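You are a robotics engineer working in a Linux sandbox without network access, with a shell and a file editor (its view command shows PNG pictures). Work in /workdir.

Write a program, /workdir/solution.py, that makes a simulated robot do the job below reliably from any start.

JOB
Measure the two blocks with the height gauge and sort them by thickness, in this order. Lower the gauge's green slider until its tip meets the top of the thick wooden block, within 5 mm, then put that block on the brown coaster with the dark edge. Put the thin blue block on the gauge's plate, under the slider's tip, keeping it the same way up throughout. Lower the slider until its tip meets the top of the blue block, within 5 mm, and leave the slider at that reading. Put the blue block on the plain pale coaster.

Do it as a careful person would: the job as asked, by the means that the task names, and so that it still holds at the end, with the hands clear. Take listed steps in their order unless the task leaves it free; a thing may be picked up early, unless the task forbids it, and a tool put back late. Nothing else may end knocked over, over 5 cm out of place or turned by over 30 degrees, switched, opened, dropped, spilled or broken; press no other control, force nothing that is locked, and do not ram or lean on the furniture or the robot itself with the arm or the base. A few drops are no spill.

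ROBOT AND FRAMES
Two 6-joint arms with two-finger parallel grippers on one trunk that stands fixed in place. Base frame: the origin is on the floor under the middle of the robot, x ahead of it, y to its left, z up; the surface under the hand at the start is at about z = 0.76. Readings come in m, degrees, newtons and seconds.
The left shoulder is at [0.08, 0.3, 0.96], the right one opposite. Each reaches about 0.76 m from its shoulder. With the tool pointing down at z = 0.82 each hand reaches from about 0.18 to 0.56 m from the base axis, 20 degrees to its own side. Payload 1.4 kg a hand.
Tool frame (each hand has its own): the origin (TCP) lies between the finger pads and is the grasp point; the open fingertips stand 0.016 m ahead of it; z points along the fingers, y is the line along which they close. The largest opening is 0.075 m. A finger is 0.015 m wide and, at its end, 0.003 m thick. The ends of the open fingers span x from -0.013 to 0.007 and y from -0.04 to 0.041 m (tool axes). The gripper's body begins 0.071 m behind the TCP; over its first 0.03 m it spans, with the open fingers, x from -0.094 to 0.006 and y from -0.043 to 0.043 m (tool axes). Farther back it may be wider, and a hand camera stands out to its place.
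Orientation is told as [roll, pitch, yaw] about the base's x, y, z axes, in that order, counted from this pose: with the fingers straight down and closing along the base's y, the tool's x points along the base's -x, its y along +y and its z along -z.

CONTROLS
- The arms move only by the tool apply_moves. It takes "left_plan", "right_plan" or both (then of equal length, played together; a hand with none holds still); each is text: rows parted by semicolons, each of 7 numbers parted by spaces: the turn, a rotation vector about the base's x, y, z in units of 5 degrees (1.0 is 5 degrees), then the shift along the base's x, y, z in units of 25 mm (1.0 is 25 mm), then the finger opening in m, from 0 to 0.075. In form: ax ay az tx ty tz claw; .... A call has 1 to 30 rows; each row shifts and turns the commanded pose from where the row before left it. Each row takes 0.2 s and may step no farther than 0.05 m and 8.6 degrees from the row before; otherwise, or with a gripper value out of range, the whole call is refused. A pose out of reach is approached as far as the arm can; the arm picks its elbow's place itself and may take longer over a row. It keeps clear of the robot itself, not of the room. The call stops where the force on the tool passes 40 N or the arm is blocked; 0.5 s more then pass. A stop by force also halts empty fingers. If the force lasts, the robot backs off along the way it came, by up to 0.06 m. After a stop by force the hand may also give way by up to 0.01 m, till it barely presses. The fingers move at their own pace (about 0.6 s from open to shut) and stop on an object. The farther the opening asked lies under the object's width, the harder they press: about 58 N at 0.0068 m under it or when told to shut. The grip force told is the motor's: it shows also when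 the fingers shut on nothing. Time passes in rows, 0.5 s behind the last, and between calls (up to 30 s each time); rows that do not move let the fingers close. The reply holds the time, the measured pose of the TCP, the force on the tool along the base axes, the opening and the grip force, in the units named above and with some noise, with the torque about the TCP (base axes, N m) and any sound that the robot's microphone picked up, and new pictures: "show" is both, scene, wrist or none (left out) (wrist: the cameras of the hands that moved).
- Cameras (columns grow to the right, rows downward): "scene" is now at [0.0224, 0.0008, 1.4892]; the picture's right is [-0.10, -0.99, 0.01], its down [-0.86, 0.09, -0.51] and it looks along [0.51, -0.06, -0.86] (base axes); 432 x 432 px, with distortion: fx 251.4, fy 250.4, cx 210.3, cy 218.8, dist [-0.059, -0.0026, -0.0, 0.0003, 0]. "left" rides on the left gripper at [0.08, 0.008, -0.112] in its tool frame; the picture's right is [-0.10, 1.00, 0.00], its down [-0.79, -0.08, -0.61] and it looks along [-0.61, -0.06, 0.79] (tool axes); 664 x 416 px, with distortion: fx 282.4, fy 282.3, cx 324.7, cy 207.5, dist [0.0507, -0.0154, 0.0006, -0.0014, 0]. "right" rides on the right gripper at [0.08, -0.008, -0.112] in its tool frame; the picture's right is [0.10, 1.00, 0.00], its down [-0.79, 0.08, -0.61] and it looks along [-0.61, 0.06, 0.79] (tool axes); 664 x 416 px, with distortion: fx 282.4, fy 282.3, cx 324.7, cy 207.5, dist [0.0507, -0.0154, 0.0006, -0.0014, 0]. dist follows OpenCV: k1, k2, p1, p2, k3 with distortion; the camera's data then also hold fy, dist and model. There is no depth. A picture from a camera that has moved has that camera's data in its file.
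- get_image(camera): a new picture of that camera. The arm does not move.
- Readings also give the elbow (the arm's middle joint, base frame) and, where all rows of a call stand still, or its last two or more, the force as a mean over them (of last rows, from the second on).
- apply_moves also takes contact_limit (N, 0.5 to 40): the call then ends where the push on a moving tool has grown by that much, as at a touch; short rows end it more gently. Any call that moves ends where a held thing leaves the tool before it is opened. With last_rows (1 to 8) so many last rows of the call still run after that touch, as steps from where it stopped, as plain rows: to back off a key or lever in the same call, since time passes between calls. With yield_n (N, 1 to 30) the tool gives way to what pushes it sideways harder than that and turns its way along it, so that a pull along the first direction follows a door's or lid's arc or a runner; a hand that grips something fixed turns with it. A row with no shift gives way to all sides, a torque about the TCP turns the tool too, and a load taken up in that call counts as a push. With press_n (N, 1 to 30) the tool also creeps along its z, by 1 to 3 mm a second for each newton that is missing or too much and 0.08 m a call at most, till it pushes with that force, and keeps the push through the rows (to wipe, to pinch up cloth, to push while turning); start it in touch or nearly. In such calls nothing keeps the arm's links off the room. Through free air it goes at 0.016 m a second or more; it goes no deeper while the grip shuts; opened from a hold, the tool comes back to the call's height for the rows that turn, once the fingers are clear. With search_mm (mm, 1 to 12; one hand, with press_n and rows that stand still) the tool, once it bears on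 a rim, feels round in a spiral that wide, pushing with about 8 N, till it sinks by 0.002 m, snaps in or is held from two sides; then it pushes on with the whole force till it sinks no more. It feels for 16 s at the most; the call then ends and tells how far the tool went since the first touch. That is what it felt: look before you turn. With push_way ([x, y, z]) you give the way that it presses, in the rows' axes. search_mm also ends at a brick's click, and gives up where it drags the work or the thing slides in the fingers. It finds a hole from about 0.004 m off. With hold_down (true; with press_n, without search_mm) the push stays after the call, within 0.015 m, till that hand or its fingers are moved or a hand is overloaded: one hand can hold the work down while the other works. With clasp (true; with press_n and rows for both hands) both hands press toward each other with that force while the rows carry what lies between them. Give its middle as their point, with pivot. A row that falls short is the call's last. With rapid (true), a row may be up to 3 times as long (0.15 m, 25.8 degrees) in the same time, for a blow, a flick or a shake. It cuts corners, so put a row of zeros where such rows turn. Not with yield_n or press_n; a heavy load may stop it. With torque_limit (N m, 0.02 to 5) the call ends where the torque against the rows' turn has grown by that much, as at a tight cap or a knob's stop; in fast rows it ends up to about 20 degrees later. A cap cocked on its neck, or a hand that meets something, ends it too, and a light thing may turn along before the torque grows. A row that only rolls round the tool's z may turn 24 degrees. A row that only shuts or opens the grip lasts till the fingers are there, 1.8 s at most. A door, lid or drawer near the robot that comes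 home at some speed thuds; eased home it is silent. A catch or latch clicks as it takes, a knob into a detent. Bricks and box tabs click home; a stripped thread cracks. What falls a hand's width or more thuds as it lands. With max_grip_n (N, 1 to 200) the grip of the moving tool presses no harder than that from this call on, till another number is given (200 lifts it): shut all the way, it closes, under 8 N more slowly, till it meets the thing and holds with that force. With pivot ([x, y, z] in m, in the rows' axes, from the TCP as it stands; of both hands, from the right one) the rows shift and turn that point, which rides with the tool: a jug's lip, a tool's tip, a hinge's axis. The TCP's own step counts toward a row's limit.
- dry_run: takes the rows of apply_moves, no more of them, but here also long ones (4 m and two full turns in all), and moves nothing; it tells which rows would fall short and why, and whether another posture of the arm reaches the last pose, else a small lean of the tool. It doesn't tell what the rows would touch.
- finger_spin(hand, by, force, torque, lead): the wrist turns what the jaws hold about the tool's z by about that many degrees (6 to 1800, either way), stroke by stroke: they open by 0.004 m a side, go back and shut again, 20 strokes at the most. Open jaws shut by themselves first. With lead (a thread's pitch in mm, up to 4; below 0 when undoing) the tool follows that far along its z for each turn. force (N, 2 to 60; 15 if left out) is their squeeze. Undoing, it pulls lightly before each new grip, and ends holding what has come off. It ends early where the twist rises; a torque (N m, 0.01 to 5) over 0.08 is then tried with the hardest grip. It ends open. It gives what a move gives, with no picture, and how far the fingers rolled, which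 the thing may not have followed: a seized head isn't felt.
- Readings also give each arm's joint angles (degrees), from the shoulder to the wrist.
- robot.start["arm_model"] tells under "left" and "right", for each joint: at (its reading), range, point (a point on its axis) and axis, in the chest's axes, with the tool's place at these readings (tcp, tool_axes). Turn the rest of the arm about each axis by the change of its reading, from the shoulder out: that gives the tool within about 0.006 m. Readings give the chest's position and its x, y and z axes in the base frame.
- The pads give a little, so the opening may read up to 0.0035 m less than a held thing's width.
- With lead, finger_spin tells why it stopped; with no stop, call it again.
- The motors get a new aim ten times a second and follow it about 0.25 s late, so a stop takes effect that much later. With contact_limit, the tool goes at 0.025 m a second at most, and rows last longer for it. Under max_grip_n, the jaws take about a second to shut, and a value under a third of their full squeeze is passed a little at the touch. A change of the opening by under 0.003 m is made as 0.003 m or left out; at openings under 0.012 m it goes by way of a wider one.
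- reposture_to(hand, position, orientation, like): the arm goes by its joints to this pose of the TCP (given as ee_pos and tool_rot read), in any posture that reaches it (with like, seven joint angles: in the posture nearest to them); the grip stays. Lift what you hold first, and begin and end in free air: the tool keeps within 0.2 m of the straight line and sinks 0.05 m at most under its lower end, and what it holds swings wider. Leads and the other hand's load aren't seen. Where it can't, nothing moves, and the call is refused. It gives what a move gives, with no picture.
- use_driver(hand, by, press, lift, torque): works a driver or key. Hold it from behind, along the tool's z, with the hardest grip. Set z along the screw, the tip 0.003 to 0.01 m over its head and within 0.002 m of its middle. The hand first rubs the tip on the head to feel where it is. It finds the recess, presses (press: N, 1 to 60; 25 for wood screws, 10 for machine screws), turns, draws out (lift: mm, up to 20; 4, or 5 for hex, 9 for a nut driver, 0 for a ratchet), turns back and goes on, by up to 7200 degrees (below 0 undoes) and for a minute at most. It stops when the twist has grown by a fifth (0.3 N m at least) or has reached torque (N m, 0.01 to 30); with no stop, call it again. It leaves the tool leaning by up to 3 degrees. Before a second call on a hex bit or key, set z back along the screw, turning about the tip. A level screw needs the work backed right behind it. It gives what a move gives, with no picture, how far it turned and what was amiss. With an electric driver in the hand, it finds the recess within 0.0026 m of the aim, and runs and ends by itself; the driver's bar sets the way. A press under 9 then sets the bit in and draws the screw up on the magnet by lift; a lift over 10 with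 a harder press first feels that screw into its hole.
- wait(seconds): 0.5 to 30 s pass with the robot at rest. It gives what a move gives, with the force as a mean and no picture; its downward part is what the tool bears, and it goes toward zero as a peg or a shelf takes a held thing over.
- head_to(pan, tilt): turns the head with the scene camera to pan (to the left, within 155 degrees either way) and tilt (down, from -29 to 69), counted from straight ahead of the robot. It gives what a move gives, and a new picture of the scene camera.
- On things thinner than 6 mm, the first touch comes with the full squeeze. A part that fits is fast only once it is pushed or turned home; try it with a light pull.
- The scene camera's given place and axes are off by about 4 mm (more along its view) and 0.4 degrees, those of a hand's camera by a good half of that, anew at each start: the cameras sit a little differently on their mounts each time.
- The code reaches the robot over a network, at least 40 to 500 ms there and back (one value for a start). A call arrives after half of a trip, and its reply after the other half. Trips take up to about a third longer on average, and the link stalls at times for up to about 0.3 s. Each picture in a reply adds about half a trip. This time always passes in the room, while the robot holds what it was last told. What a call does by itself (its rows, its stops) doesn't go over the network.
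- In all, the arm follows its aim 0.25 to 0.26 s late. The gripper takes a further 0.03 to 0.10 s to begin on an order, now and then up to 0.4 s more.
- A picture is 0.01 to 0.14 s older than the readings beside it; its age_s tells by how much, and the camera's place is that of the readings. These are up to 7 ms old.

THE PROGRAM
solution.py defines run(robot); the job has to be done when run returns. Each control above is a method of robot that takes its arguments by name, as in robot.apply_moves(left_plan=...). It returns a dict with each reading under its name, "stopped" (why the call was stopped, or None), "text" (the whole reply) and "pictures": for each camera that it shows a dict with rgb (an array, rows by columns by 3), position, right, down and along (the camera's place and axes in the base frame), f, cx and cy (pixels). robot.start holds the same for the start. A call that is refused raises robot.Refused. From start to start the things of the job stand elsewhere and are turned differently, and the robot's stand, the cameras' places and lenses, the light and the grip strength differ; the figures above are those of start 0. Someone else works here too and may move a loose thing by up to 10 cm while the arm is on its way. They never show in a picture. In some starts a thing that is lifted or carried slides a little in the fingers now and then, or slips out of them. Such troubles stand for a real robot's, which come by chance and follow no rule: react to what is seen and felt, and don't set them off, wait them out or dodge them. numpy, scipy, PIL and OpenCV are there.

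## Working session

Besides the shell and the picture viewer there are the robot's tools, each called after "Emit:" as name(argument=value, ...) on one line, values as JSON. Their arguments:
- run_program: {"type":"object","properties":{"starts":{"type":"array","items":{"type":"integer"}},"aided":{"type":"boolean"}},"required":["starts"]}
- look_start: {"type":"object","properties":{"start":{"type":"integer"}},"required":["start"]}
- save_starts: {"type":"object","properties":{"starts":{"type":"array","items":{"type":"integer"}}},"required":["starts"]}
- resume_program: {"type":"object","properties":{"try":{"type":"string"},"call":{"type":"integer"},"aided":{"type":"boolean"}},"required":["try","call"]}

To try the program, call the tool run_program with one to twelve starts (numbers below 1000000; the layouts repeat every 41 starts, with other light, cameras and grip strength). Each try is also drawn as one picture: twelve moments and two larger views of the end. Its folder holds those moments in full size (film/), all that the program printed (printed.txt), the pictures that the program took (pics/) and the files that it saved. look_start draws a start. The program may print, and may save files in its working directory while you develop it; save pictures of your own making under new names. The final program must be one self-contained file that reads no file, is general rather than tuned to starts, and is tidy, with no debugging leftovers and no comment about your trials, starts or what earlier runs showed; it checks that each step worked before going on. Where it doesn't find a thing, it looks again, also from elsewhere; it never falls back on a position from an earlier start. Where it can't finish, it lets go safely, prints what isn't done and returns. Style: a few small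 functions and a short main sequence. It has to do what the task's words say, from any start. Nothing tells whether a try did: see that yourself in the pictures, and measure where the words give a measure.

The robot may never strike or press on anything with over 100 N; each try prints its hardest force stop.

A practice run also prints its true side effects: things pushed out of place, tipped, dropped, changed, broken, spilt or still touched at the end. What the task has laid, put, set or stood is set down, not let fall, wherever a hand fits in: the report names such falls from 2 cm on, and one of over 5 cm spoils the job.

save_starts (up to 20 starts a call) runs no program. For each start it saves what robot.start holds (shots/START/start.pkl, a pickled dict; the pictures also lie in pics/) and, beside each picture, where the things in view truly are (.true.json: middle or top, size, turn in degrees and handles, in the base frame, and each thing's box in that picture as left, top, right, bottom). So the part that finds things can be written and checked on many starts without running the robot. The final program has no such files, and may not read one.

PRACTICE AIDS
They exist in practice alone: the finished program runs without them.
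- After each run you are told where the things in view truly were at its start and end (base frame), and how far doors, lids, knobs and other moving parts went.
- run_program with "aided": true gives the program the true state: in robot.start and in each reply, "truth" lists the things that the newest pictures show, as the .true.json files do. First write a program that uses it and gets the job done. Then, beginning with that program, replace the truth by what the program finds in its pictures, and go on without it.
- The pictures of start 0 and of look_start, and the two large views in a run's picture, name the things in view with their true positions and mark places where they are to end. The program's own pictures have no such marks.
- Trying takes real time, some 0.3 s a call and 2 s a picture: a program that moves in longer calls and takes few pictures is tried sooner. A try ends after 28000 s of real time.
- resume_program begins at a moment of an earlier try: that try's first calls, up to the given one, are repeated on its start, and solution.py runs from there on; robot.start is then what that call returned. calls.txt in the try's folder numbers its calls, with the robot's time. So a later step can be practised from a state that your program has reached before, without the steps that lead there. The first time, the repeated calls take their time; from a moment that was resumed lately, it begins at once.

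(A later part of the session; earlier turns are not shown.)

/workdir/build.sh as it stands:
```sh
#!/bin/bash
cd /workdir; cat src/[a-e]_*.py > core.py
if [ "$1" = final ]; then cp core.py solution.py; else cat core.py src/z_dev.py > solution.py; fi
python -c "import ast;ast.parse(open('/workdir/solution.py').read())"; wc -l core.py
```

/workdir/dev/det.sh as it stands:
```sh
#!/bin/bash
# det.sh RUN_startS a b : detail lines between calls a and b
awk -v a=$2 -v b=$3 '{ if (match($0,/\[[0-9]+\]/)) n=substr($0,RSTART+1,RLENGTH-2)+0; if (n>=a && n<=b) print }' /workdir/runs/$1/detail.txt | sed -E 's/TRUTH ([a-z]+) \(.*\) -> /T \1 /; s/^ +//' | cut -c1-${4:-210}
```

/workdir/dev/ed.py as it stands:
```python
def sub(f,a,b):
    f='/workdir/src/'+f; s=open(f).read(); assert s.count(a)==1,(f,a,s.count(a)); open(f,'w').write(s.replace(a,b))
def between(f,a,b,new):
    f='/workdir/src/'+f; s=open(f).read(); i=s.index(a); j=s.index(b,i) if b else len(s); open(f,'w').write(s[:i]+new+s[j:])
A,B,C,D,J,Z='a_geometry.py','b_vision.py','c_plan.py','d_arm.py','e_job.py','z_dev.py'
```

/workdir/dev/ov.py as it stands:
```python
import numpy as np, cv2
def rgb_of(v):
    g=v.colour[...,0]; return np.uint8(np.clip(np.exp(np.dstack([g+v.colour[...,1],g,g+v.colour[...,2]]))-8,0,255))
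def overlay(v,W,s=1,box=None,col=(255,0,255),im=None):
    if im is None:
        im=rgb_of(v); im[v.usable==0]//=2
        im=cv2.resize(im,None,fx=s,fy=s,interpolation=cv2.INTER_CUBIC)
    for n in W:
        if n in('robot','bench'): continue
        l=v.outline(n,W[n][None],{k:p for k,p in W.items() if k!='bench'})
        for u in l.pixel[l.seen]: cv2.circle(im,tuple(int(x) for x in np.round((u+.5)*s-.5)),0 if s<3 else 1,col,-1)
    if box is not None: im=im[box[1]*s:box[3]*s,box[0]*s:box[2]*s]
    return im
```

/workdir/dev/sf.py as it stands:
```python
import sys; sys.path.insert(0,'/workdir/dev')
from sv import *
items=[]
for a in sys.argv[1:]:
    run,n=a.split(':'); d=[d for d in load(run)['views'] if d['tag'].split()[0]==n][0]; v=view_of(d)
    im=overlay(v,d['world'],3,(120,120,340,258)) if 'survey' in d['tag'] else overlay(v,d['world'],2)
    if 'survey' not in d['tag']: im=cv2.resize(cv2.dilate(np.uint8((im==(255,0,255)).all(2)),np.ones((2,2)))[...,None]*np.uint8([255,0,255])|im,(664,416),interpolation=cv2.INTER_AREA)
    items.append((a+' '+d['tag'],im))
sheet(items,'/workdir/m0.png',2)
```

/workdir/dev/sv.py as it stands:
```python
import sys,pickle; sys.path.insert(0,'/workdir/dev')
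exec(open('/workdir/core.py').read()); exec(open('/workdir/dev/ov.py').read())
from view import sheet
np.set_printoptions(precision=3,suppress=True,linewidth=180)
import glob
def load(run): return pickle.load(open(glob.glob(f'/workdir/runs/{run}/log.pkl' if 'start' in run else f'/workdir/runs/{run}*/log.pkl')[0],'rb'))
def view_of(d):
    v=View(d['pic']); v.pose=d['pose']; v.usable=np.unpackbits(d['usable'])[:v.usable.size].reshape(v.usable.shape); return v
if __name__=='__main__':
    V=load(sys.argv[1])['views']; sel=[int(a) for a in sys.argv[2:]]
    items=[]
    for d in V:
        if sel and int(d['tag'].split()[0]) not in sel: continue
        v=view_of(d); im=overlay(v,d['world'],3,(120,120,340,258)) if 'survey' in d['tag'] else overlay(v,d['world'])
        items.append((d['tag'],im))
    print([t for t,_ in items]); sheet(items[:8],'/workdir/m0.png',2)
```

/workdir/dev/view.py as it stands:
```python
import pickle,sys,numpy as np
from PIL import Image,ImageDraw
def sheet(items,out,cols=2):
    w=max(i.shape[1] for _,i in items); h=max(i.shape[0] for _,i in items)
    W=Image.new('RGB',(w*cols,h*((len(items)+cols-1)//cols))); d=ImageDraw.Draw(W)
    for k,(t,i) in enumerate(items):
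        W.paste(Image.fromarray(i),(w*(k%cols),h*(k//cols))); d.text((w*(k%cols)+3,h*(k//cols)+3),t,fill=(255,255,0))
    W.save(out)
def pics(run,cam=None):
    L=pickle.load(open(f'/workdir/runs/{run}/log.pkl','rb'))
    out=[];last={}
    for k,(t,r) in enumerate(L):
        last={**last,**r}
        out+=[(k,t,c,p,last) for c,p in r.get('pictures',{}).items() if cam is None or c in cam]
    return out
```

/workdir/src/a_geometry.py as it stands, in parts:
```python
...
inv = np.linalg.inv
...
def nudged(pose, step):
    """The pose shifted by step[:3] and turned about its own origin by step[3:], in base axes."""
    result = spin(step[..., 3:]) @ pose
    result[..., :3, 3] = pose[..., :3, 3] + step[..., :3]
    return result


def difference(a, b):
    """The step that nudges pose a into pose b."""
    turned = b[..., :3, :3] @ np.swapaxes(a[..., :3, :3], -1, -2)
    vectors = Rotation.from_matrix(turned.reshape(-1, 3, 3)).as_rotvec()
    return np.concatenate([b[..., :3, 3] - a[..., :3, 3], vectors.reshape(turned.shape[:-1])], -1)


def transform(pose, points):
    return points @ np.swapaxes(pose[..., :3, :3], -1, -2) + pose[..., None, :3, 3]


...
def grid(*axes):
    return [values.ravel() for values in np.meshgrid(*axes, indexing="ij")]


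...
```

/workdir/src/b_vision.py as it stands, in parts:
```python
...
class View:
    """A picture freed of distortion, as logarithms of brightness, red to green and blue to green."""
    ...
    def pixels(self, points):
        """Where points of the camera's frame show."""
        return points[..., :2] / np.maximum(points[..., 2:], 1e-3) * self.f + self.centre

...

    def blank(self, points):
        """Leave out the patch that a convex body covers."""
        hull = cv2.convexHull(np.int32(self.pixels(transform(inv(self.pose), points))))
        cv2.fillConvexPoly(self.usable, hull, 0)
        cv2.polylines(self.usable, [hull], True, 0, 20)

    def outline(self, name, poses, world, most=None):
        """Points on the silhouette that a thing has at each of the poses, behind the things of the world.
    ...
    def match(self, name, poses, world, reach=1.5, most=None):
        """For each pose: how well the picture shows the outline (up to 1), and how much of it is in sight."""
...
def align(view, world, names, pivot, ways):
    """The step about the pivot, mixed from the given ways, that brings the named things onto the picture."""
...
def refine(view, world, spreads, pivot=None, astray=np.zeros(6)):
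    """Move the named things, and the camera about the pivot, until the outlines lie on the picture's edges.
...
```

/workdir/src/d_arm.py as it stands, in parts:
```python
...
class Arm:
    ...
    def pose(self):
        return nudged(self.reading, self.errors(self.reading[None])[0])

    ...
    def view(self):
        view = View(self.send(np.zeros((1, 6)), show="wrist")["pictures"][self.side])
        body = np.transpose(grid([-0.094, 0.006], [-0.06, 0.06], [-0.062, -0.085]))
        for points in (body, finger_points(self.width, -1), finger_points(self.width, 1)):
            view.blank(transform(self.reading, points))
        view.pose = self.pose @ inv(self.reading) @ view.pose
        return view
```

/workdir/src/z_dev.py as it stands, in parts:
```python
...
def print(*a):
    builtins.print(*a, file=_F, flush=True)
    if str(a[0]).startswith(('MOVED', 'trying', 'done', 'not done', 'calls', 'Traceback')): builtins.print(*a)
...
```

View /workdir/m0.png

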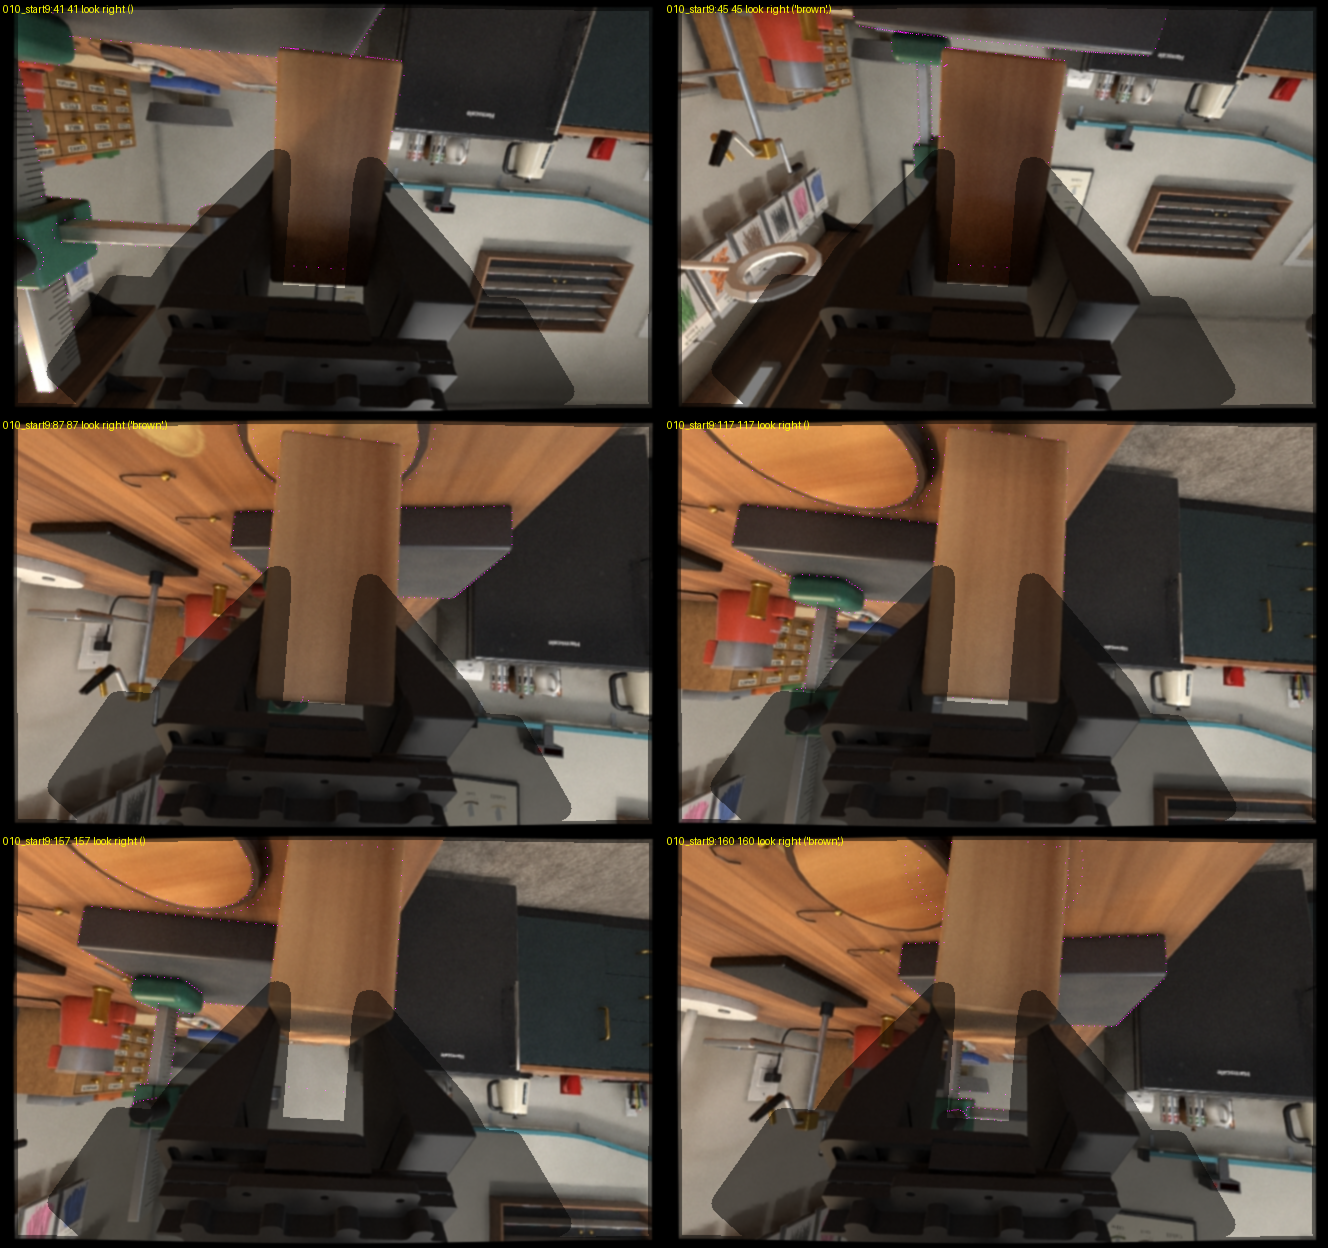

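```bash
cd /workdir && python dev/lead.py 010_start9 61 69; dev/det.sh 010_start14 20 80 | grep -v 'go off'
```

```text
61 r 4 cmd [ 13.8  10.9 -20.8] moved [ 12.9  10.2 -22.3] lead [ 2.9  3.4 -1.1] [ 0.3 -0.3  0.6] F [-8.4 -1.9  0.5] w 74.7 
62 r 9 cmd [ 35.8  27.2 -42.3] moved [ 38.3  27.6 -40.3] lead [ 0.4  2.9 -3.2] [ 0.2 -0.   0. ] F [-10.8  -1.9   1.5] w 74.7 
63 r 1 cmd [-2.4 -0.7 -2.1] moved [0.8 0.6 0.5] lead [-2.8  1.6 -5.7] [-0.1  0.3 -0.2] F [0.4 0.1 1.1] w 74.7 
64 r 1 cmd [-3.2 -1.3 -2.6] moved [-4.5 -1.  -6. ] lead [-1.4  1.4 -2.3] [-0.2 -0.  -0.4] F [-0.2 -0.6  1.3] w 74.7 
65 r 1 cmd [ 1.3 -0.2  3.5] moved [ 0.6 -1.1  0.1] lead [-0.7  2.2  1.1] [ 0.1 -0.2 -0.2] F [ 6.7  0.8 -0.7] w 74.7 
66 r 1 cmd [0.7 0.8 3.3] moved [-0.2  0.4 -0.2] lead [0.2 2.7 4.6] [ 0.3 -0.4 -0.1] F [ 0.  -1.3 -0.5] w 74.7 
67 r 1 cmd [0.9 0.4 3.5] moved [-0.1  0.   0.2] lead [1.2 3.1 7.9] [ 0.5 -0.6  0.1] F [ 0.4 -0.5 -1.8] w 74.7 
68 r 2 cmd [ 5.5  3.9 -2.3] moved [ 7.9  3.7 10.5] lead [-1.2  3.3 -4.9] [0.1 0.5 0. ] F [-5.3 -1.5  1.4] w 74.7 
69 r 1 cmd [0. 0. 0.] moved [0.  0.1 0. ] lead [-1.2  3.2 -4.9] [0.1 0.5 0.1] F [-4.2 -1.2  0.5] w 74.7 
[20] pressed True at [636.9 154.1 917.2]
TRUTH reading 98.6
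[22] slid ga(541 198 760 0) wo(534 198 795 -91) bl(488 4 760 13) br(644 -85 760 1) pa(498 -197 760 1) rd 96.3
[23] travel left to [401.6 197.8 966.9] off [-2.1 -0.1  4.9] [0.5 0.3 0.1]
[24] look left ('gauge', 'slider', 'wood') -> True corr [-1.3 -0.9 -1.8] [0.1 0.7 0.2] | ga 0.58/0.44 sl 0.71/0.86 wo 0.70/1.00 bl 0.72/0.60 br 0.75/1.00 pa 0.00/0.00
ga(541 198 760 0) wo(533 198 795 -90) bl(488 4 760 13) br(644 -85 760 1) pa(498 -197 760 1) rd 98.7 
[25] travel left to [ 200.  500. 1020.] off [-0.2  0.9 -2.5] [-0.3 -0.1  0.4]
[26] t=62 survey ga(541 197 760 0) wo(533 195 795 -88) bl(489 6 760 15) br(644 -85 760 0) pa(497 -197 760 1) rd 98.7 | ga 0.64/0.72 sl 0.77/0.93 wo 0.76/0.99 bl 0.64/1.00 br 0.65/1.00 pa 0.94/1.00
plan slide left [ 0.7  0.  -0.7] [ 95.  -44.   25.5] 0.29786818218312533
[27] travel left to [401.5 197.6 968.1] off [0.1 0.2 5.8] [-0.4 -0.5 -0.2]
[28] look left ('gauge', 'slider', 'wood') -> True corr [-0.2  0.8  0.2] [-0.1 -0.   0.4] | ga 0.58/0.42 sl 0.73/0.82 wo 0.69/1.00 bl 0.58/0.40 br 0.76/1.00 pa 0.00/0.00
ga(541 197 760 0) wo(533 198 795 -90) bl(488 5 760 15) br(644 -85 760 1) pa(497 -197 760 1) rd 99.0 
[30] travel left to [589.9 153.8 965.4] off [-2.6  0.2 -0.1] [-0.2 -0.3  0.1]
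[31] look left ('slider',) -> True corr [ 0.9  1.  -0.2] [ 0.  -0.6 -0.3] | ga 0.53/0.41 sl 0.54/0.86 wo 0.55/0.64 bl 0.66/0.63 br -0.02/0.01 pa 0.00/0.00
ga(541 197 760 0) wo(534 198 795 -90) bl(488 5 760 14) br(644 -85 760 1) pa(497 -197 760 1) rd 98.9 
[41] took slider left width 18.2 off [ 2.1 -0.6  0.1] [-0.1 -0.   0.1]
TRUTH reading 97.5
TRUTH reading 95.0
[48] pressed True at [638.2 153.4 914.7]
TRUTH reading 97.1
[50] slid ga(541 197 760 0) wo(534 198 795 -90) bl(488 5 760 14) br(644 -85 760 1) pa(497 -197 760 1) rd 94.1
[51] travel left to [401.5 197.6 965.8] off [-1.7 -1.1  4. ] [0.5 0.2 0.2]
[52] look left ('gauge', 'slider', 'wood') -> True corr [-0.7 -2.1 -0.3] [-0.1  0.6  0.1] | ga 0.57/0.45 sl 0.74/0.93 wo 0.69/1.00 bl 0.70/0.60 br 0.76/1.00 pa 0.00/0.00
ga(541 197 760 0) wo(533 198 795 -90) bl(487 4 760 14) br(644 -85 760 1) pa(497 -197 760 1) rd 96.3 
[53] travel left to [ 200.  500. 1020.] off [-0.8  2.3 -3.7] [-0.5  0.1  0.3]
[54] t=115 survey ga(541 197 760 1) wo(533 195 795 -88) bl(489 6 760 15) br(643 -85 760 1) pa(498 -197 760 0) rd 96.3 | ga 0.64/0.72 sl 0.78/0.94 wo 0.76/0.98 bl 0.64/1.00 br 0.65/1.00 pa 0.94/1.00
plan carry wood right tilt 70 [30. -0. 59.] None 1.927035763295429
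[56] travel right to [448.2  84.3 966.9] off [-1.9 -1.5  0.1] [-0.   0.2 -0.8]
[57] look right ('gauge', 'slider') -> True corr [ -0.9 -13.2  -9.7] [-2.4  2.8 -0.4] | ga 0.65/0.65 sl 0.73/0.70 wo 0.75/0.96 bl 0.00/0.00 br 0.00/0.00 pa 0.00/0.00
ga(541 197 760 1) wo(534 195 795 -89) bl(489 6 760 15) br(643 -85 760 1) pa(498 -197 760 0) rd 97.8 
[59] travel right to [536.8  80.9 884.8] off [-0.3  2.5  2.1] [-0.4 -0.4 -0.1]
[60] look right ('wood',) -> True corr [ 0.8  6.2 -1.2] [-0.4  0.5  0.6] | ga 0.45/0.43 sl 0.53/0.47 wo 0.91/1.00 bl 0.00/0.00 br 0.00/0.00 pa 0.00/0.00
ga(541 197 760 1) wo(536 196 795 -89) bl(489 6 760 15) br(643 -85 760 1) pa(498 -197 760 0) rd 97.9 
[66] took wood right width 44.6 off [ 0.5  1.3 -0. ] [ 0.1 -0.1 -0. ]
TRUTH reading 97.7
T wood (0.508, 0.198, 0.795, -91.0, 2)
T wood (0.498, 0.201, 0.795, -90.0, 1)
T wood (0.483, 0.198, 0.795, -89.0, 3)
T wood (0.487, 0.201, 0.807, -89.0, 2)
T wood (0.491, 0.203, 0.812, -89.0, 1)
[73] look right () -> True corr [-1.4  1.3 -4.4] [ 0.2  0.3 -0.5] | ga 0.46/0.35 sl 0.44/0.45 wo 0.79/0.71 bl 0.00/0.00 br 0.00/0.00 pa 0.00/0.00
ga(541 197 760 1) wo(486 196 804 -90) bl(489 6 760 15) br(643 -85 760 1) pa(498 -197 760 0) rd 97.5 grip change [10.3 -1.1  1.1] [-0.2 10.7  0. ]
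T wood (0.493, 0.205, 0.837, -89.0, 0)
[74] lifted width 44.6
T wood (0.646, -0.08, 0.811, -176.0, 12)
[75] travel right to [604.3 -85.3 855.1] off [-3.4  1.3 15.1] [-6.9  0.6  1.1]
T wood (0.647, -0.076, 0.796, -179.0, 11)
[77] look right ('brown',) -> False corr [ -8.1   4.3 -15.4] [0.9 0.6 0.3] | ga 0.22/0.21 sl 0.22/0.34 wo 0.85/0.73 bl 0.00/0.00 br 0.28/0.88 pa 0.00/0.00
ga(541 197 760 1) wo(636 -77 777 -180) bl(489 6 760 15) br(643 -85 760 1) pa(498 -197 760 0) rd 95.5 grip change [3.1 0.7 0.1] [ 0.4 -0.4 -0. ]
[77] deliver TROUBLE brown is no longer where it was
trying again: brown is no longer where it was
T wood (0.49, 0.178, 0.811, -150.0, 8)
[78] travel right to [449.6 174.  880.2] off [ -4.6 -15.  -24.5] [-3.1  2.3 -1.4]
TRUTH reading 95.7
T wood (0.49, 0.181, 0.807, -151.0, 9)
TRUTH reading 97.8
T wood (0.494, 0.191, 0.807, -151.0, 9)
T wood (0.49, 0.184, 0.791, -150.0, 7)
```

```bash
cd /workdir && grep -n -B7 -A3 'deliver TROUBLE' runs/010_start[034]/detail.txt | grep -v 'go off' | sed -E 's/TRUTH ([a-z]+) \(.*\) -> /T \1 /; s/runs.010_start(.).detail.txt.[0-9]+. */\1 /' | cut -c1-200; grep 'plan carry' runs/010_start[034]/detail.txt | cut -c6-
```

```text
0 [136] lifted width 40.9
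0 T blue (0.213, -0.167, 0.794, 46.0, 7)
0 [137] travel left to [ 219.4 -147.4  802.7] off [ 4.7 -1.6  8.3] [-0.7 -0.2  0.4]
0 T blue (0.21, -0.167, 0.788, 45.0, 7)
0 [139] look left ('pale',) -> True corr [ 1.  -0.5  4. ] [ 1.1 -0.2 -0. ] | ga 0.00/0.00 sl 0.00/0.00 wo 0.00/0.00 bl 0.37/0.50 br 0.00/0.00 pa 0.63/0.83
0 ga(492 76 760 -45) wo(437 -110 770 -167) bl(207 -166 789 -136) br(435 -111 760 -47) pa(197 -167 760 -45) rd 16.2 grip change [ 6.7 -1.1 -0.6] [ 0.1 -0.8  0. ]
0 [139] deliver TROUBLE no room to set blue down
0 trying again: no room to set blue down
0 T blue (0.449, 0.097, 0.806, 118.0, 9)
0 T blue (0.454, 0.103, 0.805, 120.0, 9)
--
3 [179] lifted width 41.5
3 T blue (0.336, -0.162, 0.796, -165.0, 16)
3 [180] travel left to [ 334.2 -145.2  804.9] off [ 1.1 -5.4 14. ] [-0.7 -1.1  0. ]
3 T blue (0.335, -0.155, 0.781, -165.0, 15)
3 [182] look left ('pale',) -> True corr [-1.8 -1.6  1. ] [ 0.2 -0.1 -0.1] | ga 0.00/0.00 sl 0.00/0.00 wo 0.76/0.53 bl 0.46/0.80 br 0.43/0.25 pa 0.57/1.00
3 ga(602 40 760 -44) wo(526 -128 770 -150) bl(338 -163 776 -74) br(526 -125 760 -45) pa(339 -161 760 -44) rd 17.0 grip change [-2.4 -0.9  4.4] [ 0.2 -4.8  0. ]
3 [182] deliver TROUBLE no room to set blue down
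3 trying again: no room to set blue down
3 T blue (0.554, 0.077, 0.811, -135.0, 20)
3 [183] travel left to [552.6  86.8 836.3] off [-3.8 -0.7 -2.5] [-0.1  0.9 -0.1]
--
3 [216] lifted width 41.5
3 T blue (0.347, -0.158, 0.798, -165.0, 17)
3 [217] travel left to [ 336.6 -143.6  802.7] off [ 6.6 -1.6 15.9] [-1.3 -1.2  0.6]
3 T blue (0.34, -0.156, 0.783, -165.0, 15)
3 [219] look left ('pale',) -> True corr [-0.5 -0.3  0.7] [1.  0.2 0.2] | ga 0.00/0.00 sl 0.00/0.00 wo 0.77/0.56 bl 0.47/0.80 br 0.48/0.26 pa 0.57/1.00
3 ga(602 39 760 -44) wo(527 -130 770 -152) bl(342 -160 777 -75) br(526 -126 760 -44) pa(340 -161 760 -45) rd 17.3 grip change [0.9 1.  5.3] [-0.1 -3.9  0.1]
3 [219] deliver TROUBLE no room to set blue down
3 trying again: no room to set blue down
3 T blue (0.555, 0.072, 0.812, -135.0, 16)
3 [220] travel left to [553.5  86.2 835. ] off [-4.5 -1.9 -1. ] [ 0.1  0.3 -0.2]
--
4 [146] lifted width 41.5
4 T blue (0.256, -0.286, 0.784, -178.0, 1)
4 [147] travel left to [ 246.3 -284.3  801. ] off [2.7 0.3 8.9] [-0.3 -0.1  1.1]
4 T blue (0.253, -0.284, 0.773, -180.0, 0)
4 [149] look left ('pale',) -> True corr [ 2.1  0.  -6.7] [ 0.5 -0.6  0. ] | ga 0.00/0.00 sl 0.00/0.00 wo 0.00/0.00 bl 0.36/0.53 br 0.00/0.00 pa 0.44/0.73
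4 ga(494 -5 760 -46) wo(443 -180 770 -136) bl(251 -304 770 -1) br(437 -178 760 -46) pa(246 -303 760 -47) rd 19.4 grip change [-2.   4.8  0.1] [-7.9 -0.1  0. ]
4 [149] deliver TROUBLE no room to set blue down
4 trying again: no room to set blue down
4 T blue (0.445, 0.042, 0.813, -150.0, 7)
4 [150] travel left to [445.3  48.5 828.1] off [-1.8 -2.3 -1.4] [ 0.2 -0.5 -0.3]
--
4 [174] lifted width 41.5
4 T blue (0.261, -0.29, 0.786, -178.0, 7)
4 [175] travel left to [ 248.7 -284.7  803.7] off [ 5.9 -1.1 11.5] [-0.6 -1.   0.4]
4 T blue (0.256, -0.288, 0.773, -179.0, 6)
4 [177] look left ('pale',) -> False corr [ 0.3 -1.1  9.5] [-0.6 -0.   0. ] | ga 0.00/0.00 sl 0.00/0.00 wo 0.00/0.00 bl 0.36/0.73 br 0.00/0.00 pa 0.11/1.00
4 ga(495 -5 760 -46) wo(443 -180 770 -135) bl(248 -309 790 -2) br(438 -178 760 -46) pa(247 -302 760 -47) rd 18.9 grip change [-0.4  4.3 -0.4] [-0.4 -0.1  0. ]
4 [177] deliver TROUBLE pale is no longer where it was
4 trying again: pale is no longer where it was
4 T blue (0.441, 0.044, 0.801, -149.0, 7)
4 T blue (0.448, 0.044, 0.801, -148.0, 7)
--
4 [205] lifted width 41.2
4 T blue (0.262, -0.291, 0.788, 179.0, 7)
4 [206] travel left to [ 248.8 -291.5  803.7] off [ 6.8 -1.6 14.1] [-1.5 -1.4  0.2]
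4 T blue (0.255, -0.289, 0.776, 179.0, 5)
4 [208] look left ('pale',) -> True corr [ 0.9 -2.3 -7.5] [ 1.6 -0.2 -0.1] | ga 0.00/0.00 sl 0.00/0.00 wo 0.00/0.00 bl 0.33/0.70 br 0.00/0.00 pa 0.56/1.00
4 ga(495 -5 760 -46) wo(443 -180 770 -136) bl(253 -310 774 -2) br(437 -178 760 -46) pa(249 -300 760 -47) rd 15.8 grip change [-4.   5.8  0.4] [-6.4 -0.3  0. ]
4 [208] deliver TROUBLE no room to set blue down
4 trying again: no room to set blue down
4 T blue (0.438, 0.038, 0.812, -150.0, 14)
4 T blue (0.444, 0.045, 0.811, -150.0, 14)
010_start0/detail.txt:  plan carry wood right tilt 45 [30. -0. 59.] None 0.721062289406812
010_start0/detail.txt:  plan carry blue left tilt 56 [-18.9   0.   19.6] None 2.589364805378267
010_start0/detail.txt:  plan carry blue left tilt 56 [-24.9  -0.   19.6] None 4.675444211479881
010_start0/detail.txt:  plan carry blue left tilt 56 [-24.9   0.   19.6] None 4.635600585737803
010_start3/detail.txt:  plan carry wood right tilt 45 [30. -0. 59.] None 0.7982389542498599
010_start3/detail.txt:  plan carry blue left tilt 56 [-18.9  -0.   19.6] None 2.2778168564178234
010_start3/detail.txt:  plan carry blue left tilt 48 [-10.2   0.   20.7] None 3.438899093069059
010_start3/detail.txt:  plan carry blue left tilt 48 [-10.2   0.   20.7] None 4.271489819651379
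010_start3/detail.txt:  plan carry blue left tilt 48 [-10.2   0.   20.7] None 3.133474379728111
010_start3/detail.txt:  plan carry blue left tilt 48 [-10.2   0.   20.7] None 3.1343792170536076
010_start4/detail.txt:  plan carry wood right tilt 45 [30. -0. 59.] None 0.7411874826845007
010_start4/detail.txt:  plan carry blue left tilt 56 [ 0.  18.9 19.6] None 2.4357395421001877
010_start4/detail.txt:  plan carry blue left tilt 56 [ 0.  11.9 19.6] None 3.5388256124264523
010_start4/detail.txt:  plan carry blue left tilt 56 [ 0.  11.9 19.6] None 3.237239779818264
010_start4/detail.txt:  plan carry blue left tilt 56 [ 0.  11.9 19.6] None 3.2466277738859524
010_start4/detail.txt:  plan carry blue left tilt 56 [ 0.  11.9 19.6] None 3.2381495694078573
```

```bash
cd /workdir && grep -h 'grip change' -B1 runs/010_start[034]/detail.txt | grep -o '\[[0-9]*\] look [a-z]*\|grip change.*' | paste - - | head -40 | cut -c1-90; python dev/sf.py 010_start0:135 010_start3:178 010_start3:182 010_start4:145 010_start4:149 010_start4:177
```

```text
[51] look right	grip change [-2.2  0.6  0. ] [-0.2 -2.2 -0. ]
[54] look right	grip change [0.4 0.5 0.1] [0.  1.1 0. ]
[83] look left	grip change [-4.5  0.8  0.3] [ 0.2 -6.8  0. ]
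[86] look left	grip change [-2.1 -2.9 -0.2] [ 0.3 -0.6 -0. ]
[135] look left	grip change [-4.   0.4  0.4] [ 0.2 -7.1  0. ]
[139] look left	grip change [ 6.7 -1.1 -0.6] [ 0.1 -0.8  0. ]
[142] look left	grip change [-6.9 -0.2  1.2] [ 0.1  1.1 -0. ]
[169] look left	grip change [-7.2  1.9 -0.7] [ 0.4 -1.8 -0. ]
[172] look left	grip change [ 3.6  0.2 -0.3] [ 0.  -0.1  0. ]
[44] look right	grip change [ 0.3 -2.8 -0.8] [-0.2 -1.  -0.2]
[47] look right	grip change [2.3 0.2 1.2] [0.3 3.3 0. ]
[82] look left	grip change [-1.   1.  -0.7] [ 0.2 -0.7 -0. ]
[85] look left	grip change [-3.3 -0.5  0.4] [-0.1 -2.6 -0. ]
[149] look left	grip change [-2.9  0.4  0.8] [ 0.2 -8.7 -0. ]
[152] look left	grip change [-11.    1.5   0.1] [ 0.1 -6.2 -0. ]
[178] look left	grip change [-10.2  -0.7   0.2] [  0.3 -15.   -0. ]
[182] look left	grip change [-2.4 -0.9  4.4] [ 0.2 -4.8  0. ]
[184] look left	grip change [-3.4  1.5 -4.8] [-0.  4.  0.]
[215] look left	grip change [-10.4  -1.7   0.3] [  0.3 -15.6  -0.1]
[219] look left	grip change [0.9 1.  5.3] [-0.1 -3.9  0.1]
[221] look left	grip change [-6.7 -0.2 -3.9] [0. 3. 0.]
[252] look left	grip change [-10.4  -0.4   0.6] [ -0.1 -15.6  -0. ]
[256] look left	grip change [ 1.3 -0.3  4.9] [-0.1 -2.   0. ]
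[51] look right	grip change [-4.2  1.2  1.2] [ 0.2 -3.2  0.1]
[54] look right	grip change [ 0.3 -0.1 -0.5] [ 0.  -0.3 -0.1]
[84] look left	grip change [-0.9  6.3 -1. ] [-6.5 -0.  -0. ]
[87] look left	grip change [0.6 2.8 0.9] [-0.8 -0.3  0. ]
[146] look left	grip change [-1.4  6.2 -0.5] [-1.3  0.1  0. ]
[149] look left	grip change [-2.   4.8  0.1] [-7.9 -0.1  0. ]
[151] look left	grip change [0.4 1.7 1.3] [ 1.4 -0.3  0. ]
[174] look left	grip change [0.6 7.9 0.6] [-6.9  0.1 -0. ]
[177] look left	grip change [-0.4  4.3 -0.4] [-0.4 -0.1  0. ]
[180] look left	grip change [ 2.2 -0.7  0.1] [ 0.5 -0.  -0. ]
[205] look left	grip change [-0.3  3.3 -0.3] [-6.6 -0.1 -0. ]
[208] look left	grip change [-4.   5.8  0.4] [-6.4 -0.3  0. ]
[212] look left	grip change [ 0.8  1.5 -0.6] [ 6.  -0.1  0.1]
[242] look left	grip change [-0.6  6.8  0.2] [-0.7  0.1 -0. ]
[246] look left	grip change [1.8 5.1 1.1] [-6.6 -0.1  0. ]Traceback (most recent call last):
  File "/workdir/dev/sf.py", line 5, in <module>
    run,n=a.split(':'); d=[d for d in load(run)['views'] if d['tag'].split()[0]==n][0]; v=view_of(d)
                          ~~~~~~~~~~~~~~~~~~~~~~~~~~~~~~~~~~~~~~~~~~~~~~~~~~~~~~~~~^^^
IndexError: list index out of range
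```

View /workdir/m0.png

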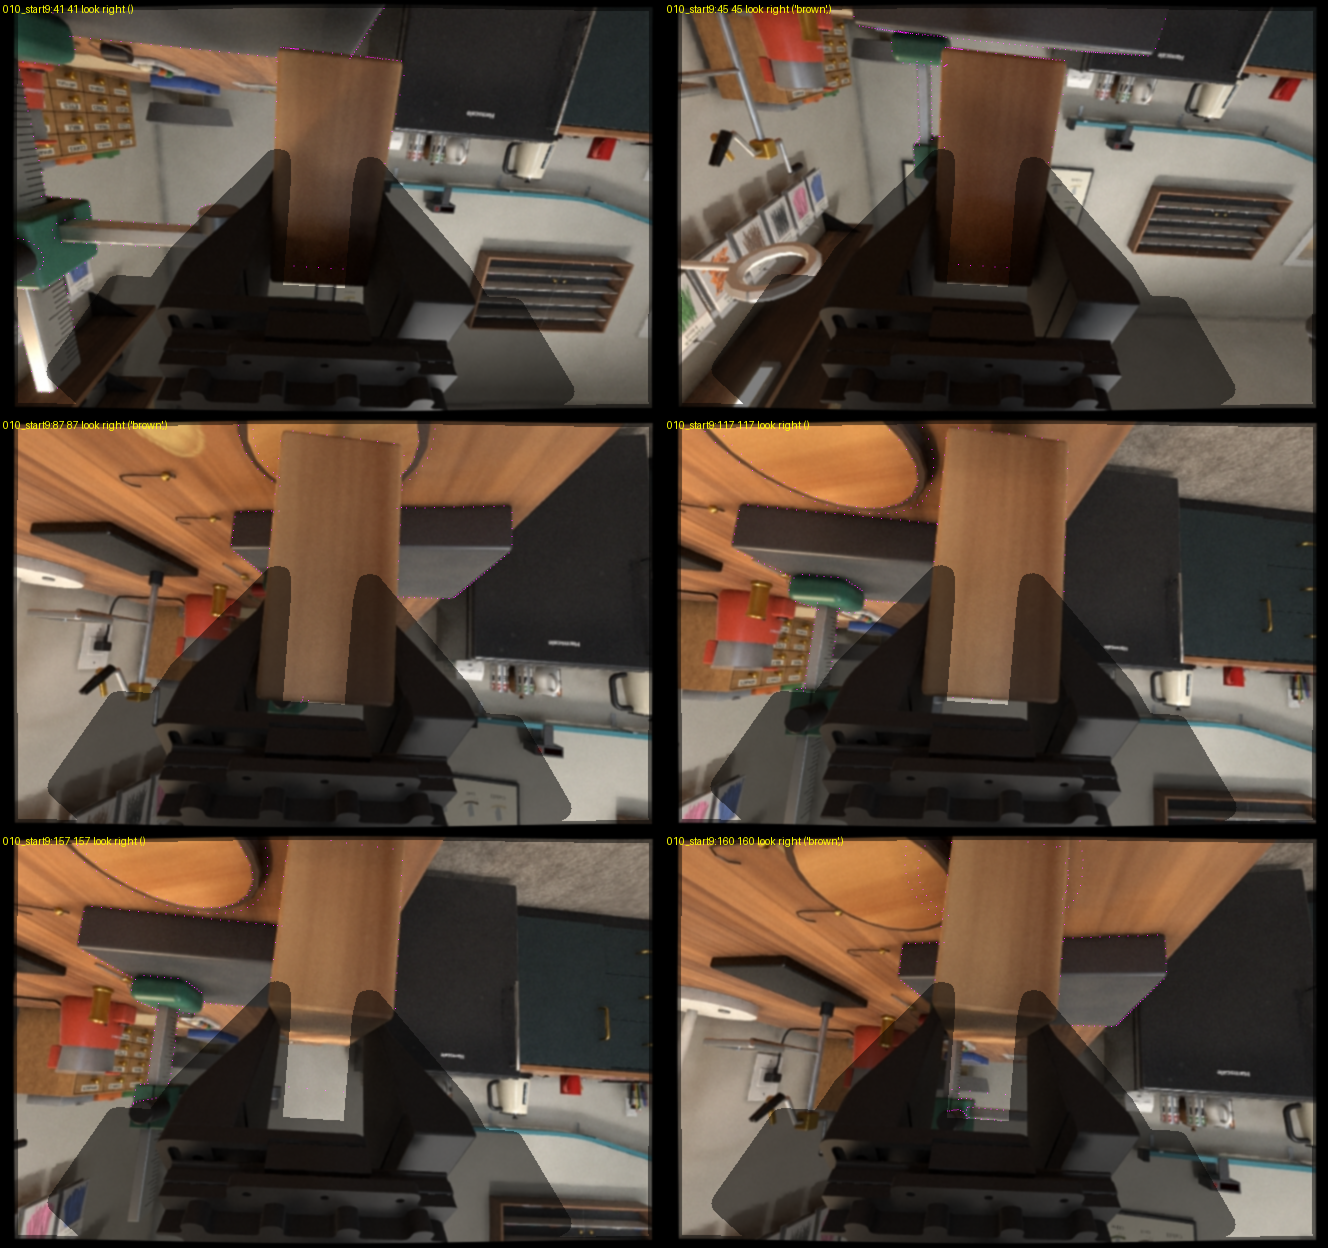

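```bash
cd /workdir && cat > dev/tl.py <<'E'
import sys; sys.path.insert(0,'/workdir/dev')
from sv import *
np.set_printoptions(precision=0,suppress=True,linewidth=180)
def cases(pat):
    for run in sorted(glob.glob('/workdir/runs/'+pat)):
        g0=None
        for d in load(run.split('/')[-1])['views']:
            b=d['before']
            if not b or not b['held']: g0=None; continue
            if g0 is None: g0=b['grip']
            yield run.split('/')[-1]+':'+d['tag'].split()[0],d,b,g0
def mk(d,b):
    v=View(d['pic']); body=np.transpose(grid([-0.094,0.006],[-0.05,0.05],[-0.071,-0.085])); v.blank(transform(b['reading'],body),4)
    v.pose=b['pose']@inv(b['reading'])@v.pose; return v
def crop(v,name,pose):
    im=np.uint8(np.clip(np.exp(v.colour[...,[0]]+np.dstack([v.colour[...,1],0*v.colour[...,1],v.colour[...,2]]))-8,0,255))
    im=np.uint8(255*(im/255.)**.6); im[v.usable==0]//=2
    l=v.outline(name,pose[None],{})
    for p,s in zip(l.pixel,l.seen): cv2.circle(im,tuple(int(round(x)) for x in p),1,(255,0,255) if s else (0,255,255),-1)
    return np.ascontiguousarray(im[:320,190:470])
if __name__=='__main__':
    exec(open('/tmp/fl.py').read())
    items=[]
    for tag,d,b,g0 in cases(sys.argv[1]):
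        if sys.argv[2:] and tag.split('start')[1] not in sys.argv[2:]: continue
        v=mk(d,b); name=b['held']; tool=b['pose']
        g,info=find_load(v,name,tool,g0); ch=difference(tool@inv(g0),tool@inv(g))
        print(tag[4:],name,'tilt %.0f'%np.degrees(np.arccos(-g0[2,2])),'d',ch[:3]*1000,'rot %.0f'%np.degrees(ch[3:]@tool[:3,1]),info)
        items.append((tag[9:],crop(v,name,tool@inv(g))))
    sheet(items[:15],'/workdir/m0.png',5)
E
cat > /tmp/e3.py <<'E'
import sys; sys.path.insert(0,'/workdir/dev')
from ed import *
sub(B,'def blank(self, points):','def blank(self, points, margin):')
sub(B,'cv2.polylines(self.usable, [hull], True, 0, 20)','cv2.polylines(self.usable, [hull], True, 0, 2 * margin)')
E
python /tmp/e3.py; ./build.sh
cat > /tmp/fl.py <<'E'
def find_load(view,name,tool,grip):
    ways=np.array([(0,0,.016,0,0,0),(*.005*np.cross(tool[:3,1],[0,0,1]),0,0,0),(0,0,0,*.08*tool[:3,1]),(*.0015*tool[:3,1],0,0,0)])
    res=[]
    for w in (ways*np.array([[.12],[.4],[.1],[1]]),ways):
        W={name:tool@inv(grip)}
        W[name]=nudged(tool,align(view,W,[name],tool,w))@inv(grip)
        refine(view,W,{name:np.repeat([.001,.008],3)})
        res.append((view.match(name,W[name][None],W)[0][0],inv(W[name])@tool))
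    k=int(res[1][0]>res[0][0]+.1)
    return res[k][1],'%.2f %.2f %s'%(res[0][0],res[1][0],'CHANGED'*k)
E
python dev/tl.py '010*' 0:54 0:83 0:136 0:139 3:179 3:182 4:146 4:149 4:177 9:41 9:45 9:87 9:157 9:160 14:77 0:135 3:178
```

```text
987 core.py
start0:54 wood tilt 45 d [-1.  1. -0.] rot -0 0.68 0.68 
start0:83 blue tilt 56 d [-0.  2. -0.] rot 0 0.80 0.80 
start0:135 blue tilt 56 d [ 0.  1. -2.] rot 0 0.69 0.68 
start0:139 blue tilt 56 d [ 3.  1. -1.] rot 1 0.43 0.42 
start14:77 wood tilt 70 d [ 4. -0.  2.] rot -0 0.93 0.93 
start3:178 blue tilt 49 d [ 1.  1. -1.] rot 9 0.32 0.66 CHANGED
start3:182 blue tilt 49 d [ 2.  0. -3.] rot 0 0.29 0.31 
start4:146 blue tilt 56 d [-1.  0.  1.] rot -0 0.56 0.61 
start4:149 blue tilt 56 d [ 1. -0.  0.] rot 0 0.38 0.40 
start4:177 blue tilt 56 d [ 2.  1. -1.] rot -0 0.31 0.33 
start9:41 wood tilt 70 d [ 0. -0.  1.] rot 0 0.91 0.90 
start9:45 wood tilt 70 d [-0. -0.  1.] rot 0 0.94 0.95 
start9:87 wood tilt 45 d [2. 2. 1.] rot 0 0.75 0.75 
start9:157 wood tilt 45 d [  5.   5. -35.] rot -1 0.28 0.66 CHANGED
start9:160 wood tilt 45 d [  6.   3. -36.] rot -1 0.23 0.57 CHANGED
```

View /workdir/m0.png

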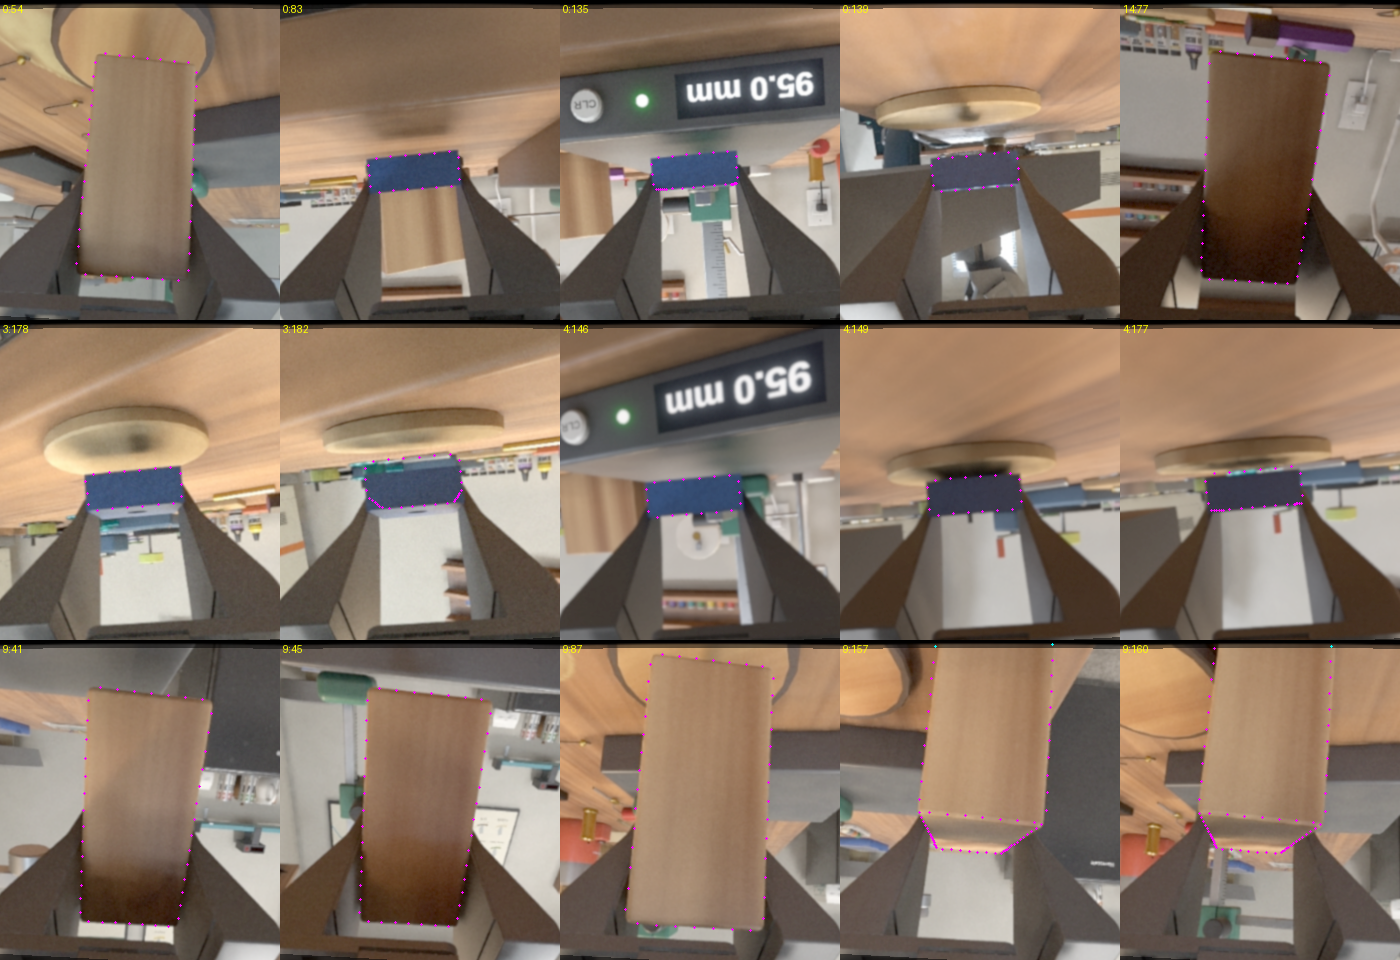

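```bash
cd /workdir && cat > /tmp/disp.py <<'E'
import sys; sys.path.insert(0,'/workdir/dev')
from sv import *
items=[]
for run in sys.argv[1:]:
  for d in load(run)['views']:
    if not d['before']: continue
    v=view_of(d); G=d['world']['gauge']
    c=np.array([(-.075,.08,.04),(-.075,-.08,.04),(-.075,-.08,0),(-.075,.08,0)]); l=transform(inv(v.pose)@G,c)
    eye=(inv(G)@v.pose)[:3,3]
    p=v.pixels(l)
    if eye[0]>-.1 or (l[:,2]<.02).any() or not (0<p.mean(0)[0]<664 and 0<p.mean(0)[1]<416): continue
    im=np.uint8(np.clip(np.exp(v.colour[...,[0]]+np.dstack([v.colour[...,1],0*v.colour[...,1],v.colour[...,2]]))-8,0,255))
    M=cv2.getPerspectiveTransform(np.float32(p),np.float32([(0,0),(320,0),(320,80),(0,80)]))
    items.append(('%s %s rd %.1f'%(run[9:],d['tag'].split()[0],110-d['truth']['now']*1000),cv2.warpPerspective(im,M,(320,80))))
sheet(items[:28],'/workdir/m0.png',4)
E
python /tmp/disp.py 010_start0 010_start22 010_start14
```

```text
(no output)
```

View /workdir/m0.png

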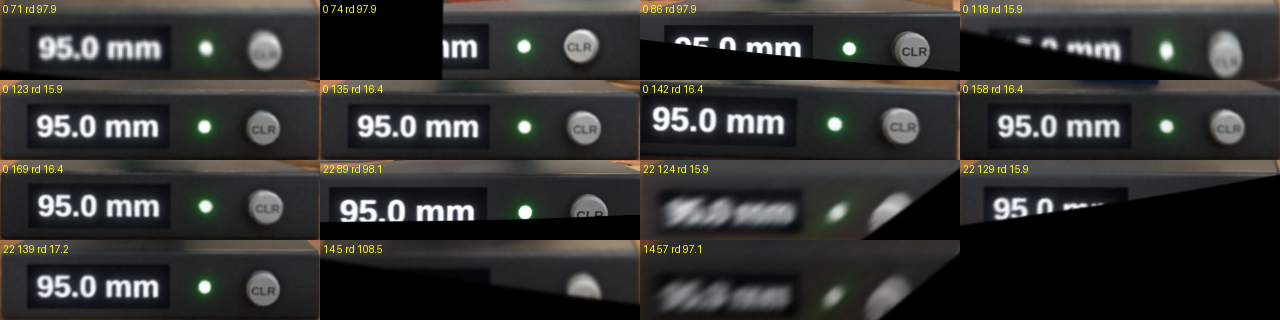

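```bash
cd /workdir && python dev/lead.py 010_start14 14 22; python - <<'E'
import sys; sys.path.insert(0,'/workdir/dev')
from sv import *
L=load('010_start14')['log']
print([(n,[round(110-x['now']*1000,1) for x in r['truth'] if x['name']=='gauge slider']) for n,(k,kw,r) in enumerate(L,1) if 12<n<24 or 44<n<52])
E
grep -h -A3 'pressed True' runs/010_start{0,3,4,9,22}/detail.txt | grep -B1 -A1 'TRUTH reading' | cut -c1-80 | head -30
```

```text
14 l 1 cmd [0. 0. 0.] moved [0.7 0.2 0.7] lead [ 3.5  3.8 -5.4] [ 0.6  1.1 -0.4] F [-3.   0.4  0.1] w 18.4 
15 l 4 cmd [  0.    0.  -15.4] moved [ 0.2  0.1 -9.4] lead [  3.3   3.7 -11.3] [ 0.6  1.1 -0.4] F [-0.8 -0.6  4.6] w 18.4 
16 l 2 cmd [ 0.  0. -5.] moved [ 0.1  0.  -4.4] lead [  3.2   3.7 -11.9] [ 0.7  1.2 -0.4] F [ 0.6 -0.9  3.5] w 18.4 
17 l 2 cmd [-0.1 -0.  -5. ] moved [ 0.2  0.  -0.4] lead [  3.    3.7 -16.5] [ 0.5  1.6 -0.6] F [ 1.5 -0.7  6.4] w 18.4 
18 l 2 cmd [-0.3 -0.  -5. ] moved [ 0.1 -0.1 -0.5] lead [  2.6   3.8 -21. ] [ 0.1  2.2 -0.9] F [-2.1 -1.5  6.9] w 18.4 
19 l 2 cmd [-0.4  0.1 -5. ] moved [-0.1 -0.1 -0.7] lead [  2.3   4.  -25.3] [-0.1  2.8 -1.2] F [-6.3  0.6  6. ] w 18.4 
20 l 2 cmd [ 0.  0. 12.] moved [-0.5  0.3  1.3] lead [  2.8   3.7 -14.6] [-0.1  2.6 -1.2] F [-7.6  2.4  0.3] w 18.4 
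21 l 1 cmd [0. 0. 0.] moved [ 0.1 -0.6  1.3] lead [  2.7   4.3 -15.9] [-0.2  2.8 -1.2] F [ 0.8 -0.7  0.3] w 45.4 
22 l 10 cmd [-46.4  -0.3  45.4] moved [-44.    2.   21.9] lead [0.3 2.  7.6] [-0.   0.2 -0.5] F [ 5.2 -1.6 -0.8] w 45.4 
[(13, [108.5]), (14, [108.2]), (15, [99.6]), (16, [95.0]), (17, [95.0]), (18, [95.0]), (19, [95.0]), (20, [95.0]), (21, [95.0]), (22, [98.6]), (23, [98.6]), (45, [95.0]), (46, [95.0]), (47, [95.0]), (48, [95.0]), (49, [95.0]), (50, [97.1]), (51, [97.1])]
    [27] pressed True at [608.8 -29.9 913.4]
      TRUTH reading 95.6
  [29] slid ga(575 75 760 -45) wo(571 78 795 -135) bl(437 -41 760 -50) br(430 -2
```

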